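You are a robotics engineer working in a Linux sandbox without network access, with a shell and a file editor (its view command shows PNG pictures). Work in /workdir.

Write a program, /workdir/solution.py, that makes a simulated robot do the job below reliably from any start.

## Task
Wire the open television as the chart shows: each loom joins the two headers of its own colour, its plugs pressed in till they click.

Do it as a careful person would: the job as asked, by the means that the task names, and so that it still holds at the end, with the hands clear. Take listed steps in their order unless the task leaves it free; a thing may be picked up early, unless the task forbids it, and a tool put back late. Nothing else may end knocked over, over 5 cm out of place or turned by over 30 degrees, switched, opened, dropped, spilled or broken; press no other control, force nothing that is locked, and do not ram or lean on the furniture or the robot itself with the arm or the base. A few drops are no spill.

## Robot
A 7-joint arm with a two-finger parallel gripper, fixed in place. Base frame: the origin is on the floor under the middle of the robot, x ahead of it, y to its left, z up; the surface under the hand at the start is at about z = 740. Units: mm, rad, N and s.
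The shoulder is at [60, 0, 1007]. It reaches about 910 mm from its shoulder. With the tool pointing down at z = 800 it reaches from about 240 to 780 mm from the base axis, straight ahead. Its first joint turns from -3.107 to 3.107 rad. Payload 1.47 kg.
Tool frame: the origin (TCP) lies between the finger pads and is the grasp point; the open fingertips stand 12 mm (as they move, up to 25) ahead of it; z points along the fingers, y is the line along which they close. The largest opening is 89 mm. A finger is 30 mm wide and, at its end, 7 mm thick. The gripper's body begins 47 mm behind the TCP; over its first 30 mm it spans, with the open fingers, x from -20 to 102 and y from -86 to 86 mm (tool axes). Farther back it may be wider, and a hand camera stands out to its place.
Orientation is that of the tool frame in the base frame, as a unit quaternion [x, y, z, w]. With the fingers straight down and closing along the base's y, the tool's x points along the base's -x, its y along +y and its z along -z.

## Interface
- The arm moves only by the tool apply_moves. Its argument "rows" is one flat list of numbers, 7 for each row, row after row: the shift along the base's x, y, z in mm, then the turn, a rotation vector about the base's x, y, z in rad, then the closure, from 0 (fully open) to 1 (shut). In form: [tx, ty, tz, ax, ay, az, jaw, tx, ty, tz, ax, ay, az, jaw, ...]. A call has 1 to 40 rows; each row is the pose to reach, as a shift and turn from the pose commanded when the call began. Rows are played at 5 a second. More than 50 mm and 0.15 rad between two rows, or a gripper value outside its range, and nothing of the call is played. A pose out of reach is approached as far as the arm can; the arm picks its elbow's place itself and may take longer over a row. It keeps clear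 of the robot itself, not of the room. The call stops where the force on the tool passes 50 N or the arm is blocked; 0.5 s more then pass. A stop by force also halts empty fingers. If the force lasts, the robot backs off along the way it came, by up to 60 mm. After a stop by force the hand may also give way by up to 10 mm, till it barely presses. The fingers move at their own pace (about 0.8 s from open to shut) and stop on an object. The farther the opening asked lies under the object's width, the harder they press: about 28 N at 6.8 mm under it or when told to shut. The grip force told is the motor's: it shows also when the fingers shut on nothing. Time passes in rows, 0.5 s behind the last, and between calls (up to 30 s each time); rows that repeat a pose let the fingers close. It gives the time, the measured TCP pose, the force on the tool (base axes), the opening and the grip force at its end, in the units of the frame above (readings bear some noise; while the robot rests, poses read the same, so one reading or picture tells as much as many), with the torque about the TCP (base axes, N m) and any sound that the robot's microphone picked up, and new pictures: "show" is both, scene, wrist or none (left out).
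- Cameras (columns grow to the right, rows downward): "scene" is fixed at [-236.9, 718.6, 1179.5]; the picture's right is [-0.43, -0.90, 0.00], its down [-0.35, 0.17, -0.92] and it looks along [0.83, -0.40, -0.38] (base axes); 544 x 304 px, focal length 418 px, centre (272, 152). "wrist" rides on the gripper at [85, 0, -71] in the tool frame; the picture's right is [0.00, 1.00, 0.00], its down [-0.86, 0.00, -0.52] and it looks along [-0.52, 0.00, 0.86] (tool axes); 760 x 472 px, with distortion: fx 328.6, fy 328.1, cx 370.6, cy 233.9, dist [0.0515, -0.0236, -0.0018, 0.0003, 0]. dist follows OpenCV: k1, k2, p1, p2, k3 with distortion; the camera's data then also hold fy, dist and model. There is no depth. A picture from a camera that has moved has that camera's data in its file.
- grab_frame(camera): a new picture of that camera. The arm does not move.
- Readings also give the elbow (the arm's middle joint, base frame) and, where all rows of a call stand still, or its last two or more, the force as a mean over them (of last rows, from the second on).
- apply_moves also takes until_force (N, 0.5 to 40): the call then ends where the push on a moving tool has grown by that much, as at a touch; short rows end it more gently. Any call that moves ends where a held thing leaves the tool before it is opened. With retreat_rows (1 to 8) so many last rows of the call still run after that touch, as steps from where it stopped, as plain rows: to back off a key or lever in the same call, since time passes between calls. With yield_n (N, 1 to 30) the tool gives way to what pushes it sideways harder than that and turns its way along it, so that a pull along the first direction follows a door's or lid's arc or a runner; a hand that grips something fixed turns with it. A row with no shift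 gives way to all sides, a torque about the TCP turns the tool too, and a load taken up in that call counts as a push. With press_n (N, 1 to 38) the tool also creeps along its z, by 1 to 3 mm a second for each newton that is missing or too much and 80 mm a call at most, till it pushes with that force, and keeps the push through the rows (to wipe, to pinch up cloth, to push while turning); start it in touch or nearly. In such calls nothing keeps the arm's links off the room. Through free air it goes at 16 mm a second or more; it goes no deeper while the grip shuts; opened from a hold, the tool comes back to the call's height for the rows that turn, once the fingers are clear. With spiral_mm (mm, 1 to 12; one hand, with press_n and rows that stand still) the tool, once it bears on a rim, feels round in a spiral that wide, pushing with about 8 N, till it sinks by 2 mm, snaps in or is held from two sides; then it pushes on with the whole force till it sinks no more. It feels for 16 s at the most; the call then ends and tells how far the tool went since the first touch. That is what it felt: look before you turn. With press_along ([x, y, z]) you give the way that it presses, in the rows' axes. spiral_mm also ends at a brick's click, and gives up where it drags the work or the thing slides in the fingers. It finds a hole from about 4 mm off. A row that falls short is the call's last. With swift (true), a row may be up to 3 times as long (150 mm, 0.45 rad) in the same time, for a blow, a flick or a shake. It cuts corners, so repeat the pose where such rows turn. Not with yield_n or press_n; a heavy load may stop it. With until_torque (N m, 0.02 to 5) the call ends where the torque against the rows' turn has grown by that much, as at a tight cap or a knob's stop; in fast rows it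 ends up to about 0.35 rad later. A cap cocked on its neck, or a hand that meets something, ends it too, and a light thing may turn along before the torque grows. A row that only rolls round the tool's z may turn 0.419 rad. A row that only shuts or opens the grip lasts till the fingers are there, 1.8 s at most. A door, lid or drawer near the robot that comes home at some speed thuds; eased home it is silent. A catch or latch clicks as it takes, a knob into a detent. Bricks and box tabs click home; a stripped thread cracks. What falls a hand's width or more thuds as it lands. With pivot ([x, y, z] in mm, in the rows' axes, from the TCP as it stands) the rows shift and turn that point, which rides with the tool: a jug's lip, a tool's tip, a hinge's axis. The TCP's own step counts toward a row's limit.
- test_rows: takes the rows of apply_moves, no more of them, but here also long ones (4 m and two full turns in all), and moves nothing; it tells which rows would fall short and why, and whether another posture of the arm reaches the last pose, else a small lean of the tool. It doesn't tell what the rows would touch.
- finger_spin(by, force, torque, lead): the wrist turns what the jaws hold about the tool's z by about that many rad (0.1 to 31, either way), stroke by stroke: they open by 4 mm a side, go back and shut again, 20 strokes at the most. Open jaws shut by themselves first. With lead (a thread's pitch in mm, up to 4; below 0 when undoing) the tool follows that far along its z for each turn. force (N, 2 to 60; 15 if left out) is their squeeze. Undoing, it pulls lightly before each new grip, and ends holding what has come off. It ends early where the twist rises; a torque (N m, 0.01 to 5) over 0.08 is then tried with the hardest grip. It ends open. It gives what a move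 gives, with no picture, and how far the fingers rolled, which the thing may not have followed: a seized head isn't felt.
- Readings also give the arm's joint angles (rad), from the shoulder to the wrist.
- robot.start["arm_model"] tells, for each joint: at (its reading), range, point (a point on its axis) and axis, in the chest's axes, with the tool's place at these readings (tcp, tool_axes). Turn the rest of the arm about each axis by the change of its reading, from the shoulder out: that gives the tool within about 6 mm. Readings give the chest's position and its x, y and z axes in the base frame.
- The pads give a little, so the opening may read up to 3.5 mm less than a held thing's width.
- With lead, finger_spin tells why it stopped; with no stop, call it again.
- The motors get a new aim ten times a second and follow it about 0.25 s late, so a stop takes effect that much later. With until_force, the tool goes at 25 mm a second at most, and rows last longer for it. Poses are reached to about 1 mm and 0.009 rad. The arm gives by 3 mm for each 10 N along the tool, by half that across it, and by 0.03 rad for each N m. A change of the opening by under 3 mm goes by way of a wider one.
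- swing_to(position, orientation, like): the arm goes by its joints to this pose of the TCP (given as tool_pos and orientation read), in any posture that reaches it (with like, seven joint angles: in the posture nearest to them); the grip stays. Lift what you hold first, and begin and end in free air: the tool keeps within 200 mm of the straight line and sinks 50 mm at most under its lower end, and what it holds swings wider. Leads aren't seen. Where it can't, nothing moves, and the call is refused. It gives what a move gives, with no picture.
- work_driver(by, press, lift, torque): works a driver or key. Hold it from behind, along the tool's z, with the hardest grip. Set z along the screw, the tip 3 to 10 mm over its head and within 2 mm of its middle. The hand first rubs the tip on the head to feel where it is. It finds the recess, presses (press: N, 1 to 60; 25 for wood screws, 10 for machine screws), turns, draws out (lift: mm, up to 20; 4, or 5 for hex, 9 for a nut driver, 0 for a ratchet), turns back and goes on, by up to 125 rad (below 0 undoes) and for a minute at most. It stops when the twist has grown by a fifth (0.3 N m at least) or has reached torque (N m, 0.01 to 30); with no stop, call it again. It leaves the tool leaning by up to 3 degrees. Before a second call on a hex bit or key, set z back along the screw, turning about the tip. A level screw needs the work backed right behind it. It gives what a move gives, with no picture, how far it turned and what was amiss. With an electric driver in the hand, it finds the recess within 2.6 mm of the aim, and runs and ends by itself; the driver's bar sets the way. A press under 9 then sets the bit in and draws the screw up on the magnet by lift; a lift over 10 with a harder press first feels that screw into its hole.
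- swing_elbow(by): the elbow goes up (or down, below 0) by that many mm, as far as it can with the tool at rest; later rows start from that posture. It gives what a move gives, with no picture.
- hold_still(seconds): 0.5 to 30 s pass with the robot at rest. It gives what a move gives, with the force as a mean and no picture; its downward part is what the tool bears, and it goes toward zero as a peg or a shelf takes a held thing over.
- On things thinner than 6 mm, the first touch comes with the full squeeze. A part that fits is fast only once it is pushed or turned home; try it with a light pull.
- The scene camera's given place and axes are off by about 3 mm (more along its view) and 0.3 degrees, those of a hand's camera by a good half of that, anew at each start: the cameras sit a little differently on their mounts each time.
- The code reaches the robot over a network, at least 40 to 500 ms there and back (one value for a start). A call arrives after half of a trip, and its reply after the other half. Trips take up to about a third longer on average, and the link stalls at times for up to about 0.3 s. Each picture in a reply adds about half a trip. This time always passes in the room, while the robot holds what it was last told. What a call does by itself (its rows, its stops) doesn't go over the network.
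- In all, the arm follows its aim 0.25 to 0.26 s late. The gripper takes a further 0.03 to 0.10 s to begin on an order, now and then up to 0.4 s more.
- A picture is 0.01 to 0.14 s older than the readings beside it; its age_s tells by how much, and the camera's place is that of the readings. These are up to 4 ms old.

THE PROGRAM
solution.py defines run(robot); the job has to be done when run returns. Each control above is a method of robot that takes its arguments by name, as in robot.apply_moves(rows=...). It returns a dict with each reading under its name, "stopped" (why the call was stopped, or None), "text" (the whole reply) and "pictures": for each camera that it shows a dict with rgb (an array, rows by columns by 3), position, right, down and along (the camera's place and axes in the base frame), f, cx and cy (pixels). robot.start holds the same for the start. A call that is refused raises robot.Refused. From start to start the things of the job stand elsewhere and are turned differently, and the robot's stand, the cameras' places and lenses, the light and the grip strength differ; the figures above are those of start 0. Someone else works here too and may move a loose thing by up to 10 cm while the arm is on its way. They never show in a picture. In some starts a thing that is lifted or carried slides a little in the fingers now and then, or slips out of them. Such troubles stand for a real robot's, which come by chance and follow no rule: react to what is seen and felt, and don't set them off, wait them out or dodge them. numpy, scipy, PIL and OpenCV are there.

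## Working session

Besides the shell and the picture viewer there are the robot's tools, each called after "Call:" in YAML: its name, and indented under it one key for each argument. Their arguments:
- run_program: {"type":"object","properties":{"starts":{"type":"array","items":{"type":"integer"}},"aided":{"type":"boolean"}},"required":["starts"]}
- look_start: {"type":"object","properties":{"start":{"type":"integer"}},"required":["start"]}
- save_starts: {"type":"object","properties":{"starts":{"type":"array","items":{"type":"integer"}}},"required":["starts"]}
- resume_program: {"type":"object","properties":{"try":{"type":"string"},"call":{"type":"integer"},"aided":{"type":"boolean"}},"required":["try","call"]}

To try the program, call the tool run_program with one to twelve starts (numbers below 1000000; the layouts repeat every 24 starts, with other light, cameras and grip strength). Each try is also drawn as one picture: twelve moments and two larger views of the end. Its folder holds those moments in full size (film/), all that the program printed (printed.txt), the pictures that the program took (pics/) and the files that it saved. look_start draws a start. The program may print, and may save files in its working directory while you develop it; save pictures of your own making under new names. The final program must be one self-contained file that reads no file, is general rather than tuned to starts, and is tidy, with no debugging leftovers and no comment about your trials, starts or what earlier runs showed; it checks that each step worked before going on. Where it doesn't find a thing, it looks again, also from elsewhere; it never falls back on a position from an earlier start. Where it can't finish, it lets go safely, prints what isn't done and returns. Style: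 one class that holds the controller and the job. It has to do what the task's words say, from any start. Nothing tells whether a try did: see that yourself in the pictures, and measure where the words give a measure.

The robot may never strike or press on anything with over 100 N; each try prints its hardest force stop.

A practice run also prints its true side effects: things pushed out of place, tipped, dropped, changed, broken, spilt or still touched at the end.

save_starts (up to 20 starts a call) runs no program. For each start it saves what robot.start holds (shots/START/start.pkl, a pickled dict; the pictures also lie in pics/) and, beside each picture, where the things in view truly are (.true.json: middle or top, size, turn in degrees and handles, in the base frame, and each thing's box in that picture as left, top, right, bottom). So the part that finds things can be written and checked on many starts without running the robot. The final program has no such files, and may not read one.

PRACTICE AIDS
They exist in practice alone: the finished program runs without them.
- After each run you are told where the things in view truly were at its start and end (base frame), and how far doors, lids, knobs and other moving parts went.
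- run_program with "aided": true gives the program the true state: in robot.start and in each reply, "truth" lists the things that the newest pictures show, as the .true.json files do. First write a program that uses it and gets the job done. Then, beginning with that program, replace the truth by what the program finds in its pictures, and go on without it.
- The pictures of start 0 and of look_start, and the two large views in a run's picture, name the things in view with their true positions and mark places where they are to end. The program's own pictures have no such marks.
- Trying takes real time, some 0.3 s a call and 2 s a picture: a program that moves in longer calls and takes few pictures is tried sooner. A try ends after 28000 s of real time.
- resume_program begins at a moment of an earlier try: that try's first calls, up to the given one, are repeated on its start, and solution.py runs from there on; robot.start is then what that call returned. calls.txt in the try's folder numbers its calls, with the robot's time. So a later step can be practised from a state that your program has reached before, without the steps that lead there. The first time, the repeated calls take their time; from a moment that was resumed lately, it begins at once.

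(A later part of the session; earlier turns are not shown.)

```bash
cd /workdir && cat src/60_ctrl.py src/65_know.py
```

```text
# ----------------------------------------------------------------------------------------- the job

class TelevisionWirer:
    """Drives the arm and its hand camera, and wires the set loom by loom."""

    def __init__(self, robot):
        self.robot = robot
        self.reply = robot.start
        self.opening = FULL_OPENING
        self.random = np.random.default_rng(0)
        self.bench = pose(place=(0, 0, TABLE_Z))
        self.mount = make_view(robot.start["pictures"]["wrist"], self.tool_in_base).camera
        self.set_table(pose(), 30)
        self.balance = np.ones(3)
        self.heard, self.views = "", []
        self.missed_picks, self.missed_seats, self.bad_places = [], [], []
        self.looms, self.seated, self.daring = {}, {colour: {} for colour in WIDTH}, Counter()

    # ------------------------------------------------------------------------------------ moving

    @property
    def tool_in_base(self):
        return pose(Rotation.from_quat(self.reply["orientation"]).as_matrix(), self.reply["tool_pos"])

    @property
    def tool(self):
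        return inverse(self.bench) @ self.tool_in_base

    @property
    def shoulder(self):
        return carry(inverse(self.bench), SHOULDER)

    def reachable(self, tools, slack=0.0):
        span, _ = arm_posture(tools, self.shoulder)
        ends = carry(self.bench @ tools, [(0, 0, TIP), (110, 0, -80)])
        return (span < REACH - slack) & (span > 230) & (np.linalg.norm(ends[..., :2], axis=-1).min(-1) > 230)

    def wrist_now(self):
        """The last joint's angle as arm_posture tells it, on the side of its stop where it truly is."""
        joint = self.reply["joint angles"][6]
        return joint + wrap(arm_posture(self.tool, self.shoulder)[1] - joint)

    def turn_between(self, start, goal, wrist):
        """The turn about the vertical from pose to pose that keeps the last joint off its stop."""
        before, after = (arm_posture(tool, self.shoulder)[1] for tool in (start, goal))
        roll = np.where(abs(wrap(after - before)) < 0.12, wrap(after - before), after - wrist)
        return wrap(lean_and_heading(goal)[1] - lean_and_heading(start)[1] + roll) - roll

    def note(self, reply):
        self.reply = reply
        self.heard += str(reply.get("heard") or "")

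    def play(self, tools, show="none", **options):
        """Go through the poses, a row for each; False if the arm stopped on the way."""
        for first in range(0, len(tools), 40):
            now, aims = self.tool_in_base, self.bench @ np.asarray(tools[first:first + 40])
            rows = np.column_stack([aims[:, :3, 3] - now[:3, 3], rotvec(aims[:, :3, :3] @ now[:3, :3].T),
                                    np.full(len(aims), 1 - self.opening / FULL_OPENING)])
            self.note(self.robot.apply_moves(rows=rows.ravel().tolist(),
                                             show=show if first + 40 >= len(tools) else "none", **options))
            if self.reply["stopped"] or "out of reach" in self.reply["text"]:
                return False
        return True

    def blend(self, start, goal, turn, shares):
        """Poses between two poses, with the given turn about the vertical in all."""
        (lean, heading), (last_lean, _) = lean_and_heading(start), lean_and_heading(goal)
        return pose(tool_turn(lean + np.outer(shares, last_lean - lean), heading + shares * turn),
                    start[:3, 3] + np.outer(shares, goal[:3, 3] - start[:3, 3]))

    def paced(self, path, step, angle):
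        """Rows along a path that begins at the tool, none longer than the step or the angle."""
        turns = rotvec(path[1:, :3, :3] @ np.swapaxes(path[:-1, :3, :3], 1, 2))
        shifts = np.diff(path[:, :3, 3], axis=0)
        spent = np.cumsum(np.r_[0, np.maximum(np.linalg.norm(shifts, axis=1) / step,
                                              np.linalg.norm(turns, axis=1) / angle) + 1e-6])
        marks = np.interp(np.linspace(0, spent[-1], int(spent[-1]) + 2)[1:], spent, np.arange(len(path)))
        index = np.minimum(marks.astype(int), len(path) - 2)
        share = (marks - index)[:, None]
        return pose(rot(turns[index] * share) @ path[index, :3, :3], path[index, :3, 3] + shifts[index] * share)

    def move(self, *goals, step=25.0, rest=0, **options):
        """Go straight through nearby poses, and stay for some rows at the last."""
        rows = list(self.paced(np.array([self.tool, *goals]), step, 0.12))
        return self.play(rows + rows[-1:] * rest, **options)

    def free_path(self, start, goal, turn):
        """A path between two poses in free air, bowed as far as the chart and the reach ask."""
        shares = np.linspace(0, 1, 41)
        straight = self.blend(start, goal, turn, shares)
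        bow = np.minimum(np.minimum(shares, 1 - shares) * 5, 1)[:, None]
        inward = unit((self.shoulder - straight[20, :3, 3]) * (1, 1, 0))
        bows = grid((0, 20, 50, 100, -50, -100), (0, -30, -80), (0, 30, 80))
        bows = np.outer(bows[:, 0], inward) + bows * (0, 1, 1)
        paths = shifted(straight, bows[:, None] * bow)
        room = clearance(self.relief, paths, hand_points(self.reply["opening"]))
        wanted = min(room[0, 0], room[0, -1], 30) - 2
        faults = 10 * (room < wanted).sum(1) + (~self.reachable(paths, -3)).sum(1)
        return paths[np.argmin(faults + np.linalg.norm(bows, axis=1) / 300)]

    def travel(self, goal, show="none"):
        """Take the empty hand through free air to a pose."""
        for _ in range(3):
            if abs(self.reply["joint angles"][6] - self.wrist_now()) > 0.25:
                self.raise_elbow()
            path = self.free_path(self.tool, goal, self.turn_between(self.tool, goal, self.wrist_now()))
            rows = list(self.paced(path, 60, 0.28))
            if self.play(rows + rows[-1:] * (1 if show == "none" else 4), show, swift=True):
                return True
            self.raise_elbow()
        return False

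    def raise_elbow(self):
        """Bring an elbow that has wandered sideways back over the arm, with the tool at rest."""
        joints = self.reply["joint angles"]
        flange = carry(self.tool_in_base, (0, 0, -HAND_LENGTH)) - SHOULDER
        like = (np.arctan2(flange[1], flange[0]), joints[1], 0, joints[3], 0, joints[5], self.wrist_now())
        try:
            self.note(self.robot.swing_to(position=list(self.reply["tool_pos"]), like=[float(q) for q in like],
                                          orientation=list(self.reply["orientation"])))
        except self.robot.Refused:
            pass

    # ----------------------------------------------------------------------------------- looking

    def view(self):
        """The hand camera's picture from the pose that the tool has now."""
        pictures = self.reply.get("pictures") or {}
        if "wrist" not in pictures:
            pictures = self.robot.grab_frame(camera="wrist")["pictures"]
        view = make_view(pictures["wrist"], self.bench)
        view.tool, view.camera = self.tool_in_base, self.mount
        for half, inner, outer, back, front in finger_sections(self.reply["opening"]):
            for side in (1, -1):
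                box = grid((-half - 1, half + 1), (side * (inner - 0.3), side * (outer + 1)), (back, front + 1))
                cv2.fillConvexPoly(view.seen, cv2.convexHull(np.rint(project(view, box)).astype(np.int32)), 0)
        view.camera = inverse(self.bench) @ view.tool @ self.mount
        develop(view, self.balance, self.table)
        return view

    def viewpoint(self, points, distance, others, wrist=None):
        """A nearby tool pose that shows the points, from another side than the other views do."""
        count, target = 2500, (points.min(0) + points.max(0)) / 2
        draw = self.random.uniform
        lean = self.random.normal(0, 0.22, (count, 3)) * (1, 1, 0)
        turn = tool_turn(lean, draw(-np.pi, np.pi, count))
        sight = unit(np.column_stack([draw(-0.6, 0.6, count), draw(-0.5, 0.05, count), np.ones(count)]))
        local = carry(self.mount, sight * distance * draw(0.9, 1.25, (count, 1)))
        tools = pose(turn, target - np.einsum("nij,nj->ni", turn, local))
        hand = hand_points(FULL_OPENING)
        _, joint = arm_posture(tools, self.shoulder)
        good = (self.reachable(tools, 8) & (abs(joint) < 2.8) & (clearance(self.relief, tools, hand) > 45)
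                & (carry(tools, hand)[..., 2].min(1) > 65))
        cameras = tools @ self.mount
        local = carry(inverse(cameras), points)
        across, down = local[..., 0] / local[..., 2], local[..., 1] / local[..., 2]
        shown = (abs(across) < 1.02) & (down > -0.64) & (down < np.where(abs(across) < 0.33, 0.6, 0.14))
        offset = cameras[:, :3, 3] - target
        side = unit(offset)
        cost = (30 * (1 - shown.mean(1)) + 12 * abs(np.arccos(side[:, 2]) - 0.47)
                + 4 * np.linalg.norm(offset, axis=1) / distance + 1.5 * np.linalg.norm(lean, axis=1)
                + abs(joint - (self.wrist_now() if wrist is None else wrist))
                + np.linalg.norm(tools[:, :3, 3] - self.tool[:3, 3], axis=1) / 250)
        for view in others:
            cost += 14 * np.maximum(0.78 - np.arccos(np.clip(side @ unit(view.camera[:3, 3] - target), -1, 1)), 0)
        return tools[good][cost[good].argmin()] if good.any() else None

    def look(self, points, distance, count, others=(), wrist=None):
        """Take more views of the points, each from its own side."""
        views = list(others)
        self.opening = FULL_OPENING
        for attempt in range(count + 3):
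            goal = self.viewpoint(np.atleast_2d(points), distance, views[-3:], wrist)
            if goal is None:
                distance *= 1.3
            elif self.travel(goal, "wrist"):
                views.append(self.view())
            if len(views) == len(others) + count:
                break
        return views

    # ------------------------------------------------------------------------- finding the set

    def set_table(self, table, margin):
        relief = fixed_relief(table, margin)
        self.table = table
        self.relief, self.ground = cv2.dilate(relief, np.ones((3, 3))), cv2.erode(relief, np.ones((5, 5)))

    def locate_set(self):
        """Find the television, and the table under it."""
        floor = pose(place=(0, 0, TABLE_Z))
        corners = grid((-150, 150), (-100, 100), (RIM_Z,))
        for _ in range(6):
            views = [make_view(picture, floor) for picture in self.reply["pictures"].values()]
            score, frame = find_set(views, (200, 0), 700, 6, np.radians(np.arange(0, 360, 5)))
            if score > 0.35:
                self.bench = floor @ frame
                views = self.look(corners, 260, 1)
                for wrist in np.sign(self.wrist_now()) * np.array([1.3, 0, -1.3]):
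                    views = self.look(corners, 240, 1, views, wrist)
                if len(views) > 2 and self.fit_set(views):
                    for end in (1, -1):
                        views = self.look(grid((220 * end, 500 * end), (-230, 0, 260), (0,)), 320, 1, views)
                    self.set_table(find_table(views), 12)
                    return True
            self.move(self.tool @ pose(about("z", -0.8 * np.sign(self.wrist_now())), (0, 0, -20)), show="both")
        return False

    def fit_set(self, views):
        """Fit the bench frame and the hand camera's mount to the headers; False if they don't fit."""
        bench = self.bench @ find_set(views, (0, 0), 60, 2, np.radians(np.arange(-5, 5.1, 1)))[1]
        mount = self.mount
        headers = [(colour, np.array(place)) for colour in HEADERS for place in HEADERS[colour]]

        def adopt(x):
            self.bench = bench @ pose(about("z", x[3] / 100), x[:3])
            self.mount = mount @ pose(rot(x[7:] / 300), x[4:7])
            for view in views:
                view.camera = inverse(self.bench) @ view.tool @ self.mount

        def misfit(x):
            adopt(x)
            return np.r_[np.concatenate([project(view, place) - pixel for view, place, pixel in marks]),
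                         0.3 * x[2], 0.2 * x[4:]]

        x = np.zeros(10)
        for span, step in ((8, 0.4), (2, 0.2), (1, 0.1)):
            adopt(x)
            marks = []
            for view, (colour, place) in itertools.product(views, headers):
                score = rim_match(view, colour, place, span, step)
                if score is not None and score.max() > 0.25:
                    marks.append((view, np.r_[place, RIM_Z], project(view, np.r_[place + peak(score, step), RIM_Z])))
            if len(marks) < 16:
                break
            x = least_squares(misfit, x, loss="soft_l1", f_scale=0.3).x
        if len(marks) >= 16 and np.median(abs(misfit(x))) < 0.6:
            self.balance = MAT_COLOUR / mat_colour(views)
            return True
        adopt(np.zeros(10))
        return False


    # ------------------------------------------------------------------------- knowing the looms

    def loom_points(self, colour):
        loom = self.looms[colour]
        return np.vstack([loom.lead] + [plug_points(colour, plug) for plug in loom.ends])

    def find(self, colour, views, points=None, margin=90):
        """A loom as the views show it, sought round the points or else round where it was."""
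        points = self.loom_points(colour) if points is None else points
        box = np.column_stack([points.min(0) - margin, points.max(0) + margin]).ravel()[:4]
        return find_loom(views, colour, box, list(self.seated[colour].values()), self.ground, self.random)

    def search(self):
        """Look over the table, part by part, till the places of all looms are known."""
        for zone in ZONES:
            wanted = [colour for colour in WIDTH if colour not in self.looms or not self.looms[colour].likely]
            if not wanted:
                break
            points = grid(zone[:2], np.linspace(*zone[2:], 3), (10,))
            views = self.look(points, min(0.62 * np.linalg.norm(np.ptp(points, axis=0)), 300), 3)
            for colour in wanted:
                loom, known = self.find(colour, views, points, 45), self.looms.get(colour)
                if loom and loom.score + loom.likely > (known.score if known else 0.8):
                    self.looms[colour] = loom

    def study(self, colour):
        """Look closely at a loom and its neighbours; it is forgotten if it isn't seen near where it was."""
        views, points = [], self.loom_points(colour)
        for count in (3, 2, 3)[:2 + (colour in self.unfinished())]:
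            distance = np.clip(0.75 * np.linalg.norm(np.ptp(points, axis=0)) + 70, 160 if views else 190, 300)
            views = self.views = self.look(points, distance, count, views)[-5:]
            loom = self.find(colour, views)
            if loom is None or loom.sure and (len(views) > 3 or not loom.unclear):
                break
            if loom.sure:
                points = np.vstack([plug_points(colour, plug) for plug in loom.unclear])
            else:
                points = np.vstack([self.loom_points(colour), loom.lead[well_seen(loom.support)]]
                                   + [plug_points(colour, plug) for plug in loom.plugs])
        self.looms[colour] = loom or self.looms[colour]
        points = self.loom_points(colour)
        for other in set(WIDTH) - {colour}:
            near = other in self.looms and cKDTree(points).query(self.loom_points(other))[0].min() < 45
            if near or not self.seated[other]:
                seen = self.find(other, views) if near else self.find(other, views, points, 50)
                if seen and seen.sure and (near or seen.score > 1.2):
                    self.looms[other] = seen
        if not self.seated[colour] and not (loom and loom.likely):
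            del self.looms[colour]

    def obstacles(self, own, held=None):
        """Points on all plugs but the held one and on the stiff roots of seated leads; points on other looms' leads."""
        hard, soft = [np.empty((0, 3))], [np.empty((0, 3))]
        for colour, loom in self.looms.items():
            seats = list(self.seated[colour].values())
            hard += [plug_points(colour, plug) for plug in loom.plugs + seats if plug is not held]
            hard += [root - LEAD_RADIUS * UP for root in (loom.lead[:5], loom.lead[-5:])[:len(seats)]]
            soft += [loom.lead] * (colour != own)
        return np.vstack(hard), np.vstack(soft)

    def burden(self, colour):
        """How many other loose looms lie across a loom or over its headers."""
        def spine(loom):
            return np.vstack([loom.lead, (loom.lead[1:] + loom.lead[:-1]) / 2]
                             + [carry(plug, grid(np.arange(-6, 7, 2), (0, 3), (3,))) for plug in loom.ends])

        points = np.vstack([spine(self.looms[colour])]
                           + [level_patch((*place, BOARD_Z), 16, 8, 2).reshape(-1, 3) for place in HEADERS[colour]])
        count = 0
        for other in set(self.looms) & set(self.unfinished()) - {colour}:
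            above = spine(self.looms[other])[:, None] - points
            count += (ramp(np.linalg.norm(above[..., :2], axis=2), 2.5, 1.2) * ramp(above[..., 2], 0, 2.5)).max()
        return count

    def seat_scores(self, seats, distance):
        """Look at the given headers: for each, how well the pictures show its plug in it."""
        poses = np.array([self.seated[colour][header] for colour, header in seats])
        views = self.look(carry(poses, grid(*[(-10, 10)] * 3)).reshape(-1, 3), distance, 3)
        return [np.mean([plug_support(view, colour, seat[None], 0.6)[0] for view in showing(views, seat[:3, 3])] or [0])
                for (colour, _), seat in zip(seats, poses)]

    def inspect(self):
        """Make sure that the plugs that clicked are still in their headers; False if one has come out."""
        seats = [(colour, header) for colour in WIDTH for header in self.seated[colour]]
        doubts = [seat for seat, score in zip(seats, self.seat_scores(seats, 240) if seats else ()) if score < 0.12]
        gone = [seat for seat in doubts if self.seat_scores([seat], 170)[0] < -0.03]
        for colour, header in gone:
            del self.seated[colour][header]
        return not gone
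```

```bash
cd /workdir && cat src/70_plan.py src/75_act.py 
```

```text
    # ----------------------------------------------------------------------------------- planning

    def posture_cost(self, tools):
        """How awkward the tool poses are for the arm; infinite where it can't take them."""
        span, joint = arm_posture(tools, self.shoulder)
        lean = lean_of(tools)
        cost = 4 * lean ** 2 + 0.8 * lean + 5 * ramp(abs(joint), 2.8, 3.1) + 3 * ramp(span, REACH - 12, REACH)
        return np.where(self.reachable(tools) & (lean < 1), cost, np.inf)

    def pick_cost(self, tools, width, opening, hard, soft):
        """How risky it is to come down to each tool pose and shut the fingers on a thing so wide."""
        room = np.min([finger_gap(tools, opening, opening, hard)]
                      + [clearance(self.relief, tools, hand_points(gap)) for gap in np.arange(opening, width - 1, -12)], 0)
        cost = (self.posture_cost(tools) + 3 * ramp(room, 3.5, 0.5) + 4 * (finger_gap(tools, 0, opening, hard) < 0)
                + 4 * ramp(finger_gap(tools, width, opening, soft), 3.5, -3))
        for missed in self.missed_picks:
            cost += 1.5 * (apart(tools, missed) < 25) + 3 * (apart(tools, missed) < 5)
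        return np.where((room > 0.5) & self.reachable(tools @ pose(place=(0, 0, -STAND_OFF))), cost, np.inf)

    def best_picks(self, colour, plug, grips):
        """For each grip: the best tool pose to take the plug with it, the opening for it and the cost.

        A finger that comes down on the plug's own lead topples the plug, so it rather comes down beyond it.
        """
        width, lead, obstacles = WIDTH[colour], self.looms[colour].lead, self.obstacles(colour, plug)
        picks, openings, costs = plug @ grips, np.zeros(len(grips)), np.full(len(grips), np.inf)
        skews = np.roll(rings((0.16, 0.32), 4), 1, axis=1)
        for skew, wider in [(skew, 0) for skew in skews] + [(skews[0], 9), (skews[0], 18)]:
            angle = np.linalg.norm(skew)
            opening = width + 7 + 12 * angle + wider
            tools = plug @ pose(rot(skew), BODY) @ pose(place=-BODY) @ grips
            cost = (self.pick_cost(tools, width, opening, *obstacles) + 1.5 * width * angle ** 2 + 2 * angle + wider / 20
                    + 4 * ramp(finger_gap(tools, opening, opening, lead), 3, -2)
                    + 2 * ramp(finger_gap(tools, width, opening, lead), 3, -2))
            better = cost < costs
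            picks[better], openings[better], costs[better] = tools[better], opening, cost[better]
        return picks, openings, costs

    def seating_cost(self, colour, plug, seat, grips):
        """For each grip, how awkward it is to press the plug home with it."""
        tools, opening = seat @ grips, WIDTH[colour] + 7
        hard, soft = self.obstacles(colour, plug)
        room = np.minimum(clearance(self.relief, tools, hand_points(opening)) - 1.5,
                          finger_gap(tools, opening, opening, hard))
        cost = (self.posture_cost(tools) + np.maximum(2 - room, 0) * 1.5
                + ramp(finger_gap(tools, WIDTH[colour], opening, soft), 2, -4)
                + 2.5 * sum(np.allclose(seat, missed) for missed in self.missed_seats))
        return np.where((room > -2) & self.reachable(shifted(tools, 20 * UP)), cost, np.inf)

    def against_chart(self, leads):
        return ramp(carry(inverse(self.table), leads)[..., 1].max(1), CHART_FOOT - 25, CHART_FOOT + 20)

    def landing_cost(self, colour, leads, places):
        """How hard it will be to see and take a plug, with its lead, at each place where it may be laid."""
        around = places[:, None] + rings((10, 20, 30), 12)
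        height, on_table = height_at(self.relief, around), carry(inverse(self.table), around)
        trouble = (2.5 * (height > BOARD_Z + 1) + 4 * (height > RIM_Z) + 10 * (height > 45)
                   + 3 * (height > np.percentile(height, 25, axis=1, keepdims=True) + 9)
                   + 20 * ~inside(on_table, TABLE, -20) + 5 * (on_table[..., 1] > CHART_FOOT - 50)
                   + 5 * sum(plug_gap(colour, place, around) < 8 for place in HEADERS[colour]))
        trouble += {"green": 3 * sum(inside(around, board) for board in GREEN_BOARDS), "white": 2 * (height == 20),
                    "orange": 2 * inside(around, POWER_BOARD)}.get(colour, 0)
        trouble += 4 * (np.linalg.norm((around[:, :, None] - leads[:, None, :-11])[..., :2], axis=3).min(2) < 8)
        cost = (3 * self.against_chart(leads)
                + 1.5 * sum(np.linalg.norm((places - bad)[:, :2], axis=1) < 25 for bad in self.bad_places))
        for other in set(self.looms) - {colour}:
            near = cKDTree(self.loom_points(other)[:, :2])
            trouble += 5 * (near.query(around[..., :2])[0] < 8)
            cost += (near.query(leads[..., :2])[0].min(1) < 8) * (0.3 if len(self.seated[other]) == 2 else 2)
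        tools = pose(about("z", np.arange(around.shape[1])) @ DOWN, around * (1, 1, 0) + 80 * UP)
        return cost + (trouble + 5 * ~self.reachable(tools)).mean(1)

    def layings(self, colour, links, held):
        """Ways for a loom to lie, each under its own pull, with one plug standing at the given pose."""
        pulls = rings((0.15, 0.35, 0.6), 8)
        leads, plugs, _ = bend(links, pulls=np.vstack([pulls, pulls - 0.1 * UP]))
        leads = carry(held, leads[:len(pulls)] + LEAD_ROOT * UP)
        plugs, sagged = held @ plugs[:len(pulls)], plugs[len(pulls):]
        plugs[:, 2, 3] = height_at(self.ground, plugs[:, :3, 3]) + 10
        tilts = sagged[:, 2, :2] / sagged[:, 2, 3:] * (held - plugs)[:, 2, 3:] / (0.35, 0.6)
        costs = (self.landing_cost(colour, leads, plugs[:, :3, 3]) + np.minimum(dot(tilts, tilts), 4)
                 + 4 * dot(pulls, pulls) + apart(plugs, plugs[0]) / 150)
        return [SimpleNamespace(pull=pull, lead=lead, plug=plug, cost=cost)
                for pull, lead, plug, cost in zip(pulls, leads, plugs, costs)]

    def routes(self, colour, links, anchor, start, seat):
        """The turns that take a loom's second plug to its seat, and how awkwardly the lead lies after each."""
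        turns = wrap(heading_of(seat) - heading_of(start)) + 2 * np.pi * np.arange(-1, 2)
        shares = ramp(np.arange(40), 3, 25)
        places = swing(anchor[:3, 3], start[:3, 3], seat[:3, 3], shares)
        places[28:, 2] = SEAT_Z
        leads, _, strain = bend(links, ways=inverse(anchor) @ pose(about("z", heading_of(start) + np.outer(turns, shares)),
                                                                   places))
        costs = 8 * strain + abs(leads[..., 2]).max(1) / 30 + 0.12 * turns ** 2
        leads = carry(anchor, leads + LEAD_ROOT * UP)
        for other, header in itertools.product(WIDTH, (0, 1)):
            gap = plug_gap(other, HEADERS[other][header], leads[:, 8:-8] if other == colour else leads).min(1)
            taken = header in self.seated[other] or np.allclose(HEADERS[other][header], anchor[:2, 3])
            costs += ramp(gap, 8, 0) if taken else 7 * ramp(gap, 26, 2) ** 2
        return turns, leads, costs + 2 * self.against_chart(leads)

    def plan_seating(self, colour):
        """The cheapest way to take one of a loom's loose plugs and press it into a free header."""
        loom, anchor = self.looms[colour], next(iter(self.seated[colour].values()), None)
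        grips, grip_costs = width_grips()
        best = SimpleNamespace(cost=np.inf, risk=np.inf)
        for plug in loom.plugs:
            picks, openings, risks = self.best_picks(colour, plug, grips)
            links = rest_shape(loom, plug if anchor is None else loom.ends[0])
            for header, way in itertools.product({0, 1} - set(self.seated[colour]), (0, 1)):
                seat = seat_pose(colour, header, way)
                costs = grip_costs + risks + self.seating_cost(colour, plug, seat, grips)
                turns = self.turn_between(picks, seat @ grips, arm_posture(picks, self.shoulder)[1])
                if anchor is None:
                    laying = min(self.layings(colour, links, seat), key=lambda one: one.cost)
                    toppled = sum(ramp(far[2, 2], 0.85, 0.2) for far in loom.plugs if far is not plug)
                    costs += laying.cost + 6 * toppled + 0.1 * abs(turns) + min(
                        self.routes(colour, links, seat, laying.plug, seat_pose(colour, 1 - header, last))[2].min()
                        for last in (0, 1))
                else:
                    windings, leads, route_costs = self.routes(colour, links, anchor, plug, seat)
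                    route = abs(turns[:, None] - windings).argmin(1)
                    costs += route_costs[route]
                    laying = SimpleNamespace(lead=leads[route[costs.argmin()]])
                index = costs.argmin()
                if costs[index] < best.cost:
                    best = SimpleNamespace(colour=colour, plug=plug, width=WIDTH[colour], pick=picks[index],
                                           opening=openings[index], grip=grips[index], links=links, header=header,
                                           goal=seat, laying=laying, cost=costs[index], tether=LENGTH[colour],
                                           risk=(grip_costs + risks)[index])
        return best

    def plan_shifting(self, colour):
        """The cheapest way to take a loom by its lead, near a loose plug, in order to lay it out better."""
        loom, anchored = self.looms[colour], len(self.seated[colour])
        hard = np.vstack(self.obstacles(colour))
        best = SimpleNamespace(risk=np.inf)
        for end, index, opening in itertools.product(range(anchored, 2), range(4, len(loom.lead) - 14, 2), (16, 11)):
            plug, (lead, support) = loom.ends[end], (part[::1 - 2 * end] for part in (loom.lead, loom.support))
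            picks, risks = lead_picks(lead[index - 2:index + 3].mean(0), unit(lead[index + 3] - lead[index - 3]))
            grips = inverse(plug) @ picks
            soft = np.vstack([hard, lead[:index - 4], lead[index + 5:]])
            risks += (self.pick_cost(picks, 2 * LEAD_RADIUS, opening, hard, soft) + index / 4 + (opening < 16)
                      + 6 * ramp(support[index - 3:index + 4].mean(), 0.5, 0) + 4 * ramp(lean_of(grips), 0.5, 2.2))
            if risks.min() < best.risk and well_seen(support)[index]:
                best = SimpleNamespace(colour=colour, plug=plug, width=2 * LEAD_RADIUS, pick=picks[risks.argmin()],
                                       opening=opening, grip=grips[risks.argmin()], header=None, risk=risks.min(),
                                       links=rest_shape(loom, loom.ends[0] if anchored else plug),
                                       tether=LENGTH[colour] - LEAD_STEP * index)
        return best

    def plan_rest(self, plan):
        """Choose a clear place where the held plug is set down, as upright as the grip allows."""
        colour = plan.colour
        if self.seated[colour]:
            layings = self.layings(colour, plan.links, self.looms[colour].ends[0])
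            goals = np.array([laying.plug for laying in layings])
            costs = np.array([laying.cost for laying in layings])
        else:
            x, y, heading = grid((-380, -320, -260, 260, 320, 380), (-50, 0, 50), np.arange(8) * np.pi / 4).T
            goals = pose(about("z", heading), np.column_stack([x, y, 0 * x + MAT_Z + 10]))
            lead, far, _ = bend(plan.links, pulls=np.zeros((1, 3)))
            leads, plugs = carry(goals, lead[0] + LEAD_ROOT * UP), goals @ far
            layings = [SimpleNamespace(pull=np.zeros(3), lead=lead, plug=plug) for lead, plug in zip(leads, plugs)]
            costs = sum(self.landing_cost(colour, leads, ends[:, :3, 3]) for ends in (goals, plugs))
        index, swivel, most = grid(range(len(goals)), (0, -0.7, 0.7), (0.8, 0.4, 0)).T
        index, tilt = index.astype(int), np.maximum(lean_of(plan.grip) - most, 0)
        goals = goals[index] @ pose(about("z", swivel))
        lean = lean_and_heading(goals @ plan.grip)[0]
        goals[:, :3, :3] = rot(-unit(lean) * tilt[:, None]) @ goals[:, :3, :3]
        room = np.minimum(clearance(self.relief, goals @ plan.grip, hand_points(plan.width + 7)) - 1,
                          clearance(self.relief, goals, plug_corners(colour)))
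        goals[:, 2, 3] += 1 - room
        tools = goals @ plan.grip
        costs = (costs[index] + np.minimum(self.posture_cost(tools), 50) + 7 * tilt + abs(swivel)
                 + np.maximum(-room - 5, 0) / 4 + apart(tools, self.tool) / 300
                 + 0.4 * self.turn_between(self.tool, tools, self.wrist_now()) ** 2)
        if self.seated[colour]:
            costs += np.maximum(self.span(plan, tools) - self.leash(plan), 0)
        plan.goal, plan.laying = goals[costs.argmin()], layings[index[costs.argmin()]]

    def span(self, plan, tools):
        """How far the fingertips are from the loom's seated plug."""
        return np.linalg.norm(carry(tools, (0, 0, TIP)) - self.looms[plan.colour].ends[0][:3, 3], axis=-1)

    def leash(self, plan):
        """How far from the seated plug the fingertips may go with the lead still slack."""
        return max(self.span(plan, plan.pick) + 4, 0.75 * plan.tether - 10)

    def side_approach(self, plan, tried):
        """The level shift from which the plug is best slid over its header, so as to push leads off it."""
        colour, seat = plan.colour, shifted(plan.goal, 8 * UP)
        hard, soft = self.obstacles(colour, plan.plug)
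        nose = grid(np.linspace(-0.5, 0.5, 7) * (plan.width - 2), (-3, 3), (-10,))

        def cost(offset):
            plugs = shifted(seat, np.outer(np.linspace(1, 0, 9), offset))
            gaps = plug_gap(colour, plugs[:, None, :2, 3], soft).min(1, initial=99)
            room = min(clearance(self.relief, plugs, nose).min(),
                       plug_gap(colour, plugs[:-1, None, :2, 3], hard).min(initial=99) - 1,
                       finger_gap(plugs @ plan.grip, plan.width, plan.width, hard).min())
            length = np.linalg.norm(offset)
            return (6 * ramp(gaps[0], 3.5 + length / 6, 0.5) + length * (1 + 3 * (gaps < 2).mean()) / 40 + 9 * (room < 0.5)
                    + sum(3 * ramp(np.linalg.norm(unit(offset) - unit(other)), 1.2, 0) for other in tried))

        return min(rings((12, 18, 24, 32), 16), key=cost)

    # ----------------------------------------------------------------------------------- handling

    def grip_to(self, opening):
        self.opening = opening
        self.play([self.tool] * 2)

    def holding(self, width):
        return abs(self.reply["opening"] - width - 0.3) < 4

    def within_reach(self, tools):
        """The poses, each leaned about its fingertips or drawn forward as little as reach and room ask."""
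        tips = carry(tools, (0, 0, TIP))
        outward = unit(np.cross(tips - self.shoulder, UP))
        ways = grid(np.arange(0, 0.8, 0.04), (0, 0.08, 0.16, 0.3), (0, 15, 40, 80))
        ways = ways[np.argsort(ways @ (1, 1, 0.008))]
        out = []
        for tool, tip, axis in zip(tools, tips, outward):
            trials = pose(rot(np.outer(ways[:, 0], axis) + np.outer(ways[:, 1], (1, 0, 0))),
                          tip - np.outer(ways[:, 2], (0, 1, 0))) @ shifted(tool, -tip)
            good = self.reachable(trials, 2) & (clearance(self.relief, trials, hand_points(0)[-24:]) > 5)
            out.append(trials[good.argmax()])
        return np.array(out)

    def let_go(self, width):
        """Open the fingers a little and draw them back and up."""
        self.grip_to(min(max(width + 7, self.reply["opening"] + 5 * (self.opening == 0)), FULL_OPENING))
        back = self.tool @ pose(place=(0, 0, -20))
        self.move(*self.within_reach(np.array([back, shifted(back, 55 * UP)])), step=15)

    def confirm_plug(self, plan):
        """Check from close by that the plug is still there, and bring the pick in line with it."""
        view = self.view()
        views = showing(self.views, plan.plug[:3, 3]) + [view]
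        poses, _ = climb(plan.plug[None], lambda poses: plug_score(views, plan.colour, poses, 0.4, self.ground),
                         self.random, (0.5, 0.4, 0.3, 0.2, 0.15), 80)
        plan.pick = poses[0] @ inverse(plan.plug) @ plan.pick
        return plug_support(view, plan.colour, poses, 0.4)[0] > 0.1

    def take(self, plan):
        """Go down on a plug or its lead and shut the fingers; True if they hold it."""
        self.opening = plan.opening
        before = plan.pick @ pose(place=(0, 0, -STAND_OFF))
        if not (self.travel(self.within_reach(shifted(before, 30 * UP)[None])[0]) and self.move(before, rest=3)
                and (plan.header is None or self.confirm_plug(plan))):
            return False
        self.move(plan.pick @ pose(place=(0, 0, -20)), step=12, rest=2)
        self.move(plan.pick, step=4, rest=1, until_force=TOUCH)
        if apart(self.tool, plan.pick) > 3:
            return False
        self.grip_to(0)
        others = np.vstack(self.obstacles(plan.colour, plan.plug))
        crowded = finger_gap(plan.pick[None], 0, plan.opening - 7, others)[0] < 2
        return self.holding(plan.width) and 0.6 < self.reply["opening"] < plan.width + (1.6 if crowded else 4.3)

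    def carry_through(self, tools, step, **options):
        """Go through the poses with the held thing; False if it is held back or lost."""
        width = self.reply["opening"]
        return self.move(*self.within_reach(tools), step=step, **options) and self.holding(width)

    def transfer(self, plan):
        """Carry the held plug to a place over its goal, in a way that lays its lead out as planned."""
        loom, laying = self.looms[plan.colour], plan.laying
        start, end = self.tool, shifted(plan.goal @ plan.grip, HOVER * UP)
        middle = TIP * UP
        here, there, shares = carry(start, middle), carry(end, middle), np.linspace(0, 1, 25)
        tools = self.blend(start, end, self.turn_between(start, end, self.wrist_now()), shares)
        loom.lead = laying.lead
        if self.seated[plan.colour]:
            loom.ends[1] = plan.plug = plan.goal
            loom.plugs = [plan.goal]
            tools = shifted(tools, swing(loom.ends[0][:3, 3], here, there, shares) - carry(tools, middle))
            excess = self.span(plan, tools) - max(self.leash(plan), self.span(plan, plan.goal @ plan.grip) + 5)
            inward = unit((loom.ends[0] - tools @ pose(place=middle))[:, :3, 3] * (1, 1, 0))
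            tools = shifted(tools, inward * np.maximum(excess, 0)[:, None])
            return self.carry_through(np.array([shifted(start, 10 * UP), *tools]), 10, until_force=TUG)
        loom.ends = loom.plugs = [plan.goal, laying.plug]
        plan.plug = plan.goal
        rise = hanging_arc(plan.links) @ about("z", heading_of(start @ inverse(plan.grip))).T
        rise = here + np.vstack([12 * UP, rise[rise[:, 2] > 20] - rise[0]])
        fall = laying.plug[:3, 3] + hanging_arc(plan.links, laying.pull) @ about("z", heading_of(plan.goal)).T
        fall = np.vstack([there, fall[fall[:, 2] > there[2] + 8]])[::-1]
        height = max(rise[-1, 2] + 70, fall[0, 2] + 55, 0.6 * LENGTH[plan.colour] + 80)
        places = np.linspace((*rise[-1, :2], height), (*fall[0, :2], height), len(shares))
        return (self.carry_through(shifted(start, rise - here), 10, until_force=TUG)
                and self.carry_through(shifted(tools, places - carry(tools, middle)), 22, rest=2)
                and self.carry_through(shifted(end, fall - there), 12))

    def press_home(self, plan):
        """Slide the held plug over its header and press till it clicks."""
        seat, tried = plan.goal @ plan.grip, []
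        for spiral in (4, 6):
            tried.append(self.side_approach(plan, tried))
            side = tried[-1]
            self.move(shifted(seat, side + HOVER * UP), shifted(seat, side + 22 * UP), step=12, rest=2)
            self.move(*shifted(seat, np.array([side, -3 * unit(side), 0 * side]) + 8 * UP), step=4, rest=2,
                      until_force=TOUCH)
            if self.reply["stopped"]:
                self.move(shifted(self.tool, 4 * UP), shifted(seat, (self.tool - seat)[2, 3] * UP + 4 * UP), step=4,
                          rest=2, until_force=2 * TOUCH)
            if self.holding(plan.width) and np.linalg.norm((self.tool - seat)[:2, 3]) < 3:
                snaps = self.heard.count("snap")
                self.play([self.tool] * 5, press_n=15, spiral_mm=spiral, press_along=[0, 0, -1])
                if apart(self.tool, seat) < 6 and not self.reply["text"].count("held thing"):
                    self.play([self.tool] * 6, press_n=PRESS, press_along=[0, 0, -1])
                    self.move(shifted(self.tool, 0.5 * UP))
                if self.heard.count("snap") > snaps:
                    return True
            self.move(shifted(self.tool, 10 * UP), shifted(seat, HOVER * UP), step=10)
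            if not self.holding(plan.width):
                break
        return False

    def set_down(self, plan):
        """Put the held plug down in a clear place, or where it is if its lead holds it back."""
        self.bad_places.append(plan.plug[:3, 3])
        self.plan_rest(plan)
        if self.transfer(plan):
            goal = plan.goal @ plan.grip
        else:
            held = carry(inverse(plan.grip), plug_corners(plan.colour))
            room = clearance(self.relief, self.tool, np.vstack([held, hand_points(plan.width + 7)]))
            goal = shifted(self.tool, (1 - room) * UP)
        if self.holding(plan.width):
            self.move(goal, step=5, until_force=TOUCH)

    def handle(self, plan):
        """Take what the plan says, seat it if it has a header or else set it down, and let go."""
        if not self.take(plan):
            self.missed_picks.append(plan.pick)
        elif plan.header is not None and self.transfer(plan) and self.press_home(plan):
            self.seated[plan.colour][plan.header] = plan.goal
            self.looms[plan.colour].plugs = self.looms[plan.colour].plugs[1:]
            self.missed_picks, self.bad_places = [], []
        elif self.holding(plan.width):
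            if plan.header is not None:
                self.missed_seats.append(plan.goal)
            self.set_down(plan)
        self.let_go(plan.width)

    def press_all(self):
        """Go over the seated plugs and press on each with the shut fingertips."""
        self.opening = 0
        for colour, seat in sorted(((colour, seat) for colour in WIDTH for seat in self.seated[colour].values()),
                                   key=lambda one: np.arctan2(*one[1][:2, 3])):
            tools = seat @ pose(about("z", np.arange(12) * np.pi / 6) @ DOWN, (TIP + 10) * UP)
            hard, soft = self.obstacles(None, seat)
            costs = (self.pick_cost(tools, 0, 0, hard[:0], np.vstack([hard, soft]))
                     + 0.5 * abs(self.turn_between(self.tool, tools, self.wrist_now())))
            tool = tools[costs.argmin()]
            if np.isfinite(costs.min()) and self.travel(shifted(tool, 60 * UP)):
                self.move(shifted(tool, 12 * UP), step=12, rest=1)
                self.move(shifted(tool, 3 * UP), step=4, rest=1, until_force=TOUCH)
                self.play([self.tool] * 7, press_n=15)
                self.move(shifted(tool, 60 * UP))
```

```bash
cd /workdir && cat src/80_job.py src/99_run.py dev.py dv.py; cat /tmp/g.py rg2.py pr.sh
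```

```text
    # ------------------------------------------------------------------------------------ the job

    def unfinished(self):
        return [colour for colour in WIDTH if len(self.seated[colour]) < 2]

    def next_loom(self, colours):
        """A loom that is half in goes first; else the one that lies free and will be least in the way."""
        def cost(colour):
            return (20 * self.burden(colour) + min(self.plan_seating(colour).cost, 15) + LENGTH[colour] / 50
                    - 10 * inside(self.looms[colour].lead, PLATE).mean())

        return next((colour for colour in colours if self.seated[colour]), None) or min(colours, key=cost)

    def advance(self, colour):
        """Seat one of a loom's plugs or, where that is too risky, lay the loom out better."""
        plan, worth = self.plan_seating(colour), 5.5 + self.daring[colour]
        if plan.risk > worth:
            shifting = self.plan_shifting(colour)
            plan = shifting if plan.risk > max(worth + shifting.risk / 2, 3) else plan
        if np.isfinite(plan.risk):
            self.heard, count = "", len(self.seated[colour])
            self.handle(plan)
            self.daring[colour] += 3 if plan.header is None else -2
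            if len(self.seated[colour]) > count:
                self.daring[colour] = 0
            if "pop" in self.heard and self.inspect():
                self.press_all()

    def wire(self):
        """Work on the looms till each is home, is lost from sight or has had its tries."""
        tries = Counter()
        while waiting := [colour for colour in self.unfinished() if colour in self.looms and tries[colour] < 12]:
            colour = self.next_loom(waiting)
            tries[colour] += 1
            self.study(colour)
            if colour not in self.looms:
                tries[colour] += 3
                self.search()
            elif self.seated[colour] or self.burden(colour) < min(map(self.burden, waiting)) + 0.7:
                self.advance(colour)
                if colour not in self.unfinished():
                    self.study(colour)

    def run(self):
        try:
            for _ in range(3 if self.locate_set() else 0):
                self.search()
                self.wire()
                self.inspect()
                self.press_all()
                if self.inspect() and not self.unfinished():
                    break
        except self.robot.Refused as refusal:
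            print("A move was refused:", refusal)
            self.let_go(self.reply["opening"])
        for colour in self.unfinished():
            print(f"Not done: {2 - len(self.seated[colour])} of the {colour} loom's plugs not seated.")

def run(robot):
    TelevisionWirer(robot).run()


# ---- DEV
import pickle as _pk, time as _tm, traceback as _tb
np.set_printoptions(suppress=True, linewidth=200, precision=2)
def _pr(*a):
    with open('say.txt', 'a') as f: print(*a, file=f)
class _Log:
    def __init__(s, r):
        s.r = r; s.start = r.start; s.Refused = r.Refused; s.n = 0; s.t0 = _tm.time(); s.tc = 0
        s.f = open('log.pkl', 'wb'); s.put('start', {}, r.start)
    def put(s, name, kw, o):
        who = [f.name for f in _tb.extract_stack() if f.filename.endswith('solution.py')]
        _pk.dump(dict(n=s.n, call=name, kw=kw, o=o, who=who), s.f); s.f.flush()
    def __getattr__(s, name):
        def f(**kw):
            t = _tm.time(); o = getattr(s.r, name)(**kw); s.tc += _tm.time() - t
            s.n += 1; s.put(name, kw, o)
            if 'out of reach' in o['text'] or (o.get('stopped') and not any(k in kw for k in ('press_n',))):
                _pr('  !call', s.n, [l[:60] for l in o['text'].split('\n') if 'out of reach' in l or 'stopped' in l])
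            if o.get('heard') and o['heard'] != 'snap': _pr('  !call', s.n, 'heard', o['heard'])
            return o
        return f
def _yt(P): return '(%.0f %.0f %.0f y%.0f t%.0f)' % (*P[:3, 3], np.degrees(heading_of(P)), np.degrees(np.arccos(np.clip(P[2, 2], -1, 1))))
def _say(*a): _pr('%4d %4.0fs' % (_L.n, _W.reply['time']), *a)
def _state(tag, **kw):
    _pk.dump(dict(n=_L.n, tag=tag, looms=_W.looms, seated=_W.seated, bench=_W.bench, mount=_W.mount, balance=_W.balance, **kw), _S); _S.flush()
def _bare(p): return SimpleNamespace(**{k: v for k, v in vars(p).items() if k != 'view'})
def _after(name, f):
    if not hasattr(TelevisionWirer, name): return
    g = getattr(TelevisionWirer, name)
    def h(s, *a, **k):
        r = g(s, *a, **k); f(s, r, *a, **k); return r
    setattr(TelevisionWirer, name, h)
def _lm(s, c): return c + (' %s %.2f ' % ('sure' if s.looms[c].sure else 'UNSURE', s.looms[c].score) + ' '.join(map(_yt, s.looms[c].plugs)) if c in s.looms else ' LOST')
def _plan(s, p):
    g = inverse(p.grip); m = carry(g, BODY)
    if p.header is None: _say('SHIFT', p.colour, _yt(p.plug), 'risk %.1f at %.0f lean %.0f' % (p.risk, np.linalg.norm(m - (0, 0, TIP)), np.degrees(lean_of(p.pick))))
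    else: _say('plan', _yt(p.plug), '->', _yt(p.goal), 'cost %.1f risk %.1f pitch %.0f shift %.0f depth %.1f open %.0f lean %.0f q7 %.1f>%.1f' % (p.cost, p.risk, np.degrees(np.arctan2(g[0, 2], -g[2, 2])), m[0], TIP - m[2], p.opening - p.width, np.degrees(lean_of(p.pick)), arm_posture(p.pick, s.shoulder)[1], arm_posture(p.goal @ p.grip, s.shoulder)[1]), ('land ' + _yt(p.laying.plug) + ' %.1f pull %.2f' % (p.laying.cost, np.linalg.norm(p.laying.pull))) if hasattr(p.laying, 'plug') else '')
    _state('plan', plan=_bare(p))
def _before(name, f):
    g = getattr(TelevisionWirer, name)
    def h(s, *a, **k):
        f(s, *a, **k); return g(s, *a, **k)
    setattr(TelevisionWirer, name, h)
_before('handle', _plan)
_after('locate_set', lambda s, r: _pk.dump((s.bench, s.mount), open('cal.pkl', 'wb')))
_after('search', lambda s, r: (_say('search', ' | '.join(_lm(s, c) for c in s.unfinished())), _state('survey')))
_after('study', lambda s, r, c, *a: (_say('study' + '+' * (len(s.views) > 3), _lm(s, c)), _state('study', colour=c)))
_after('plan_rest', lambda s, r, p: (_say('REST', _yt(p.goal)), _state('rest', plan=_bare(p))))
_after('side_approach', lambda s, r, p, t: (t or r.any()) and _say('SWEEP', len(t), r[:2].round()))
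_after('seat_scores', lambda s, r, a, d: _say('seats', np.round(r, 2)))
_after('confirm_plug', lambda s, r, p: r or _say('NOT CONFIRMED'))
_after('take', lambda s, r, p: r or _say('TAKE FAILED', s.reply['opening']))
_after('transfer', lambda s, r, *a: r or _say('TRANSFER FAILED', s.reply['opening'], s.reply['stopped']))
_after('press_home', lambda s, r, p: _say('seated' if r else 'PRESS FAILED', (s.tool @ inverse(p.grip) - p.goal)[:3, 3].round(1)))
def run(robot):
    global _L, _W, _S
    _S = open('state.pkl', 'wb')
    _L = _Log(robot); _W = TelevisionWirer(_L)
    try: _W.run()
    finally: _state('end'); print('SEATED', sum(map(len, _W.seated.values())), 'at', _W.reply['time']); print('real %.0f s, in calls %.0f s, cpu %.0f' % (_tm.time() - _L.t0, _L.tc, _tm.process_time()))
import pickle,numpy as np,cv2,sys,time,glob,os
from mont import mont
np.set_printoptions(suppress=True,linewidth=200,precision=2)
def logs(run):
    f=open(f'runs/{run}/log.pkl','rb'); L=[]
    while 1:
        try: L.append(pickle.load(f))
        except Exception: return L
        if 'orientation' not in L[-1]['o']: L[-1]['o']={**L[-2]['o'],**L[-1]['o']}
def bgr(a): return np.ascontiguousarray(np.clip(a,0,255).astype(np.uint8)[:,:,::-1])
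def save(ims,nc,f='v/a.png',s=1):
    m=mont(ims,nc)
    cv2.imwrite(f,m if s==1 else cv2.resize(m,None,fx=s,fy=s,interpolation=cv2.INTER_AREA))
class Fake:
    class Refused(Exception): pass
    def __init__(s,start): s.start=start
def wirer(L):
    import core
    return core.TelevisionWirer(Fake(L[0]['o']))
def pics(L): return [l for l in L if 'wrist' in (l['o'].get('pictures') or {})]
def views_of(W,ls):
    out=[]
    for l in ls:
        W.reply=l['o']; v=W.view(); v.n=l['n']; v.truth=l['o'].get('truth'); out.append(v)
    return out
def calibrated(run,allv=True):
    """wirer with bench+mount fitted from the log's first 4 views (cached), and all views"""
    import core
    L=logs(run); W=wirer(L); f=f'runs/{run}/cal.pkl'
    if os.path.exists(f): W.bench,W.mount=pickle.load(open(f,'rb'))
    else:
        floor = core.pose(place=(0, 0, 740))
        vs=[core.make_view(p,floor) for p in L[0]['o']['pictures'].values()]
        W.bench=floor@core.find_set(vs,(200,0),700,6,np.radians(np.arange(0,360,5)))[1]
        assert W.fit_set(views_of(W,pics(L)[1:5])); pickle.dump((W.bench,W.mount),open(f,'wb'))
    W.balance=core.MAT_COLOUR/core.mat_colour(views_of(W,pics(L)[1:5]))
    return W,L,(views_of(W,pics(L)[1:]) if allv else None)
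def ortho(V,c,hx,hy,step,tick=20,fn=np.nanmedian):
    import core,warnings
    g=core.level_patch(c,hx,hy,step);M=0;N=0
    for v in V:
        px=core.project(v,g); w=core.sample(v.seen,px)>.9
        M=M+w[...,None]*core.sample(v.rgb,px); N=N+w[...,None]
    im=bgr((M/np.maximum(N,1))[::-1])
    if tick:
        xs=[x for x in range(-700//tick*tick,700,tick) if abs(x-c[0])<=hx]; ys=[y for y in range(-400//tick*tick,400,tick) if abs(y-c[1])<=hy]
        U=lambda x:int((x-c[0]+hx)/step); Wv=lambda y:int((c[1]+hy-y)/step)
        for x in xs:
            cv2.putText(im,str(x),(U(x)-12,12),0,.35,(255,255,255))
            for y in ys: cv2.circle(im,(U(x),Wv(y)),1,(255,0,255),-1)
        for y in ys: cv2.putText(im,str(y),(0,Wv(y)+4),0,.35,(255,255,255))
    return im
def true_plugs(W,L):
    import core
    out={}
    for l in L:
        for t in l['o'].get('truth') or []:
            if t['name'].endswith('plug'):
                P=core.inverse(W.bench)@core.pose(core.about('z',np.radians(t['yaw'])),t['centre'])
                o=out.setdefault(t['name'].split()[0],[])
                o[:]=[q for q in o if np.linalg.norm(q[0][:3,3]-P[:3,3])>6]+[(P,t['tilt'])]
    return out
def draw_plug(v,colour,P,size=150,half=22,col=(255,0,255),extra=(),gain=1):
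    import core
    c=core.project(v,P[:3,3]); d=core.dot(P[:3,3]-v.camera[:3,3],v.camera[:3,2]); s=size/(2*half*v.lens[0,0]/max(d,30))
    M=np.array([[s,0,size/2-s*c[0]],[0,s,size/2-s*c[1]]])
    im=cv2.warpAffine(bgr(v.rgb*gain),M,(size,size),flags=cv2.INTER_CUBIC)
    for Q,cl in [(P,col)]+list(extra):
        if cl is None: continue
        cam=core.carry(core.inverse(Q),v.camera[:3,3])
        for i,(m,h) in enumerate(core.plug_boxes(colour)):
            for ax in range(3):
                for b,cc in ((1,-1),(-1,1),(1,1)) if i<2 else ((0,0),):
                    if i==2 and ax!=1: continue
                    e=m+h*np.sign(cam)*np.roll(np.array([[-1,b,cc],[1,b,cc]]),ax,1)
                    p=np.clip((core.project(v,core.carry(Q,e))*s+M[:,2])*16,-1e6,1e6).astype(int)
                    cv2.line(im,tuple(map(int,p[0])),tuple(map(int,p[1])),cl if i==0 else (255,255,0),1,cv2.LINE_AA,4)
    return im
def label(im,t,y=12): cv2.putText(im,t,(2,y),0,.4,(0,0,0),3); cv2.putText(im,t,(2,y),0,.4,(255,255,255),1); return im
def yaw_tilt(P): return np.degrees([np.arctan2(P[1,0],P[0,0]),np.arccos(np.clip(P[2,2],-1,1))])
def draw_lead(im,v,P,col=(255,0,255),sup=None):
    import core
    for i,p in enumerate(core.project(v,P)):
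        if abs(p).max()<3000: cv2.circle(im,(int(p[0]*16),int(p[1]*16)),16,col if sup is None or sup[i]>.25 else (0,0,0),-1,cv2.LINE_AA,4)
def states(run):
    f=open(f'runs/{run}/state.pkl','rb'); L=[]
    while 1:
        try: L.append(pickle.load(f))
        except Exception: return L
CB=dict(yellow=(0,220,220),blue=(255,90,0),white=(255,255,255),orange=(0,130,255),green=(0,230,0),red=(0,0,255))
class Map:
    def __init__(s,box=(-260,260,-210,160),k=.72):
        import core
        s.b=box;s.k=k; g=core.level_patch((np.mean(box[:2]),np.mean(box[2:]),0),np.ptp(box[:2])/2,np.ptp(box[2:])/2,1/k)
        if not hasattr(Map,'R'): Map.R=core.fixed_relief()
        h=core.height_at(Map.R,g)[::-1]; s.im=cv2.cvtColor(np.clip(h*2.6+15,0,140).astype(np.uint8),cv2.COLOR_GRAY2BGR)
        for c in core.HEADERS:
            for x,y in core.HEADERS[c]: cv2.rectangle(s.im,s.p((x-core.WIDTH[c]/2,y-5)),s.p((x+core.WIDTH[c]/2,y+5)),tuple(.6*v for v in CB[c]),1)
    def p(s,q): return int((q[0]-s.b[0])*s.k),int((s.b[3]-q[1])*s.k)
    def line(s,P,c,t=1): cv2.polylines(s.im,[np.array([s.p(q) for q in P])],False,CB.get(c,c),t,cv2.LINE_AA)
    def plug(s,P,c,col=None,fill=True):
        import core
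        q=cv2.convexHull(np.array([s.p(q) for q in core.carry(P,core.plug_corners(c))]))
        cv2.fillConvexPoly(s.im,q,col or CB[c]) if fill else cv2.polylines(s.im,[q],True,col or CB[c])
    def state(s,st):
        for c,l in st['looms'].items():
            s.line(l.lead,c,2)
            for P in l.plugs+list(st['seated'][c].values()): s.plug(P,c)
from dv import *
from core import *
ims=[]
for run in ('014_start0','014_start5','014_start8','014_start17'):
    S=states(run); W=wirer([pickle.load(open(f'runs/{run}/log.pkl','rb'))]); W.bench=S[0]['bench']
    looms={}
    for st in S:
        for c,l in st['looms'].items():
            if c not in looms and len(l.plugs)==2: l.ends=list(l.plugs); looms[c]=l
    W.looms=looms; m=Map((-330,330,-210,190),1.1); txt=[]
    while set(W.unfinished())&set(looms):
        t=time.time(); c=W.next_loom([c for c in W.unfinished() if c in looms]); p=W.plan_seating(c); t=time.time()-t
        t1=time.time(); q=W.plan_shifting(c); t1=time.time()-t1; np.isfinite(q.risk) and W.plan_rest(q)
        if not np.isfinite(p.cost): print(run,c,'inf',q.risk); del looms[c]; continue
        l=looms[c]; l.lead=p.laying.lead; l.ends=[p.goal,p.laying.plug]; l.plugs=l.ends[1:]; W.seated[c][p.header]=p.goal; l.support=np.ones(len(l.lead))
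        m.plug(p.laying.plug,c,fill=False)
        p2=W.plan_seating(c); q2=W.plan_shifting(c); np.isfinite(q2.risk) and W.plan_rest(q2)
        print(run,c,'cost %.1f risk %.1f lay %.1f pull %.2f | cost %.1f risk %.1f | shift %.1f %.1f | t %.1f %.1f'%(p.cost,p.risk,p.laying.cost,np.linalg.norm(p.laying.pull),p2.cost,p2.risk,q.risk,q2.risk,t,t1),W.side_approach(p2,[]))
        l.lead=p2.laying.lead; l.ends[1]=p2.goal; l.plugs=[]; W.seated[c][p2.header]=p2.goal; txt.append(c)
    m.state(dict(looms=looms,seated=W.seated)); ims.append(label(m.im,' '.join(txt)))
save(ims,2)
# replay all studies with loose plugs; print those that change / are unsure / unclear
from dv import *
from core import *
for run in sys.argv[1:]:
    run=os.path.basename(run); W,L,_=calibrated(run,False); S=states(run); out=[]; N=0; t=time.time()
    for p,st in zip(S,S[1:]):
        if st['tag']!='study' or len(st['seated'][st['colour']])==2 or st['colour'] not in st['looms']: continue
        c=st['colour']; ls=[l for l in pics(L) if p['n']<l['n']<=st['n'] and 'study' in l['who']]
        W.seated=st['seated']; W.looms=dict(st['looms']); old=st['looms'][c]; V=[]; N+=1
        for k in (3,5,8):
            if k>len(ls) and V: break
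            V+=views_of(W,ls[len(V):k]); lo=W.find(c,V[-5:])
            if lo and lo.sure and (k>3 or not lo.unclear): break
        d=max([min(apart(q,o)+5*askew(q,o) for o in old.ends) for q in lo.plugs]+[0]) if lo else -1
        s='%d%s %d/%d %s%.2f'%(st['n'],c[0],len(V),len(ls),('?' if lo.unclear else '') if lo and lo.sure else 'UNSURE ',lo.score if lo else 0)+(' D%.0f(was %.2f)'%(d,old.score) if d>3 else '')
        if len(V)>3 or d>3 or not (lo and lo.sure) or lo.unclear: out.append(s)
    print(run,N,'%.0fs'%(time.time()-t),' | '.join(out),flush=True); del W,L,S,V
#!/bin/bash
# unusual lines of runs
for r in "$@"; do echo "== $r"; grep -v -E "study [a-z]+ sure|s plan |s seated|^real" $r/say.txt | sed -E "s/\['stopped in row ([0-9]+): the force on the tool changed.*/guard row \1/" | cut -c1-${W:-130} | head -${N:-25}; done
```

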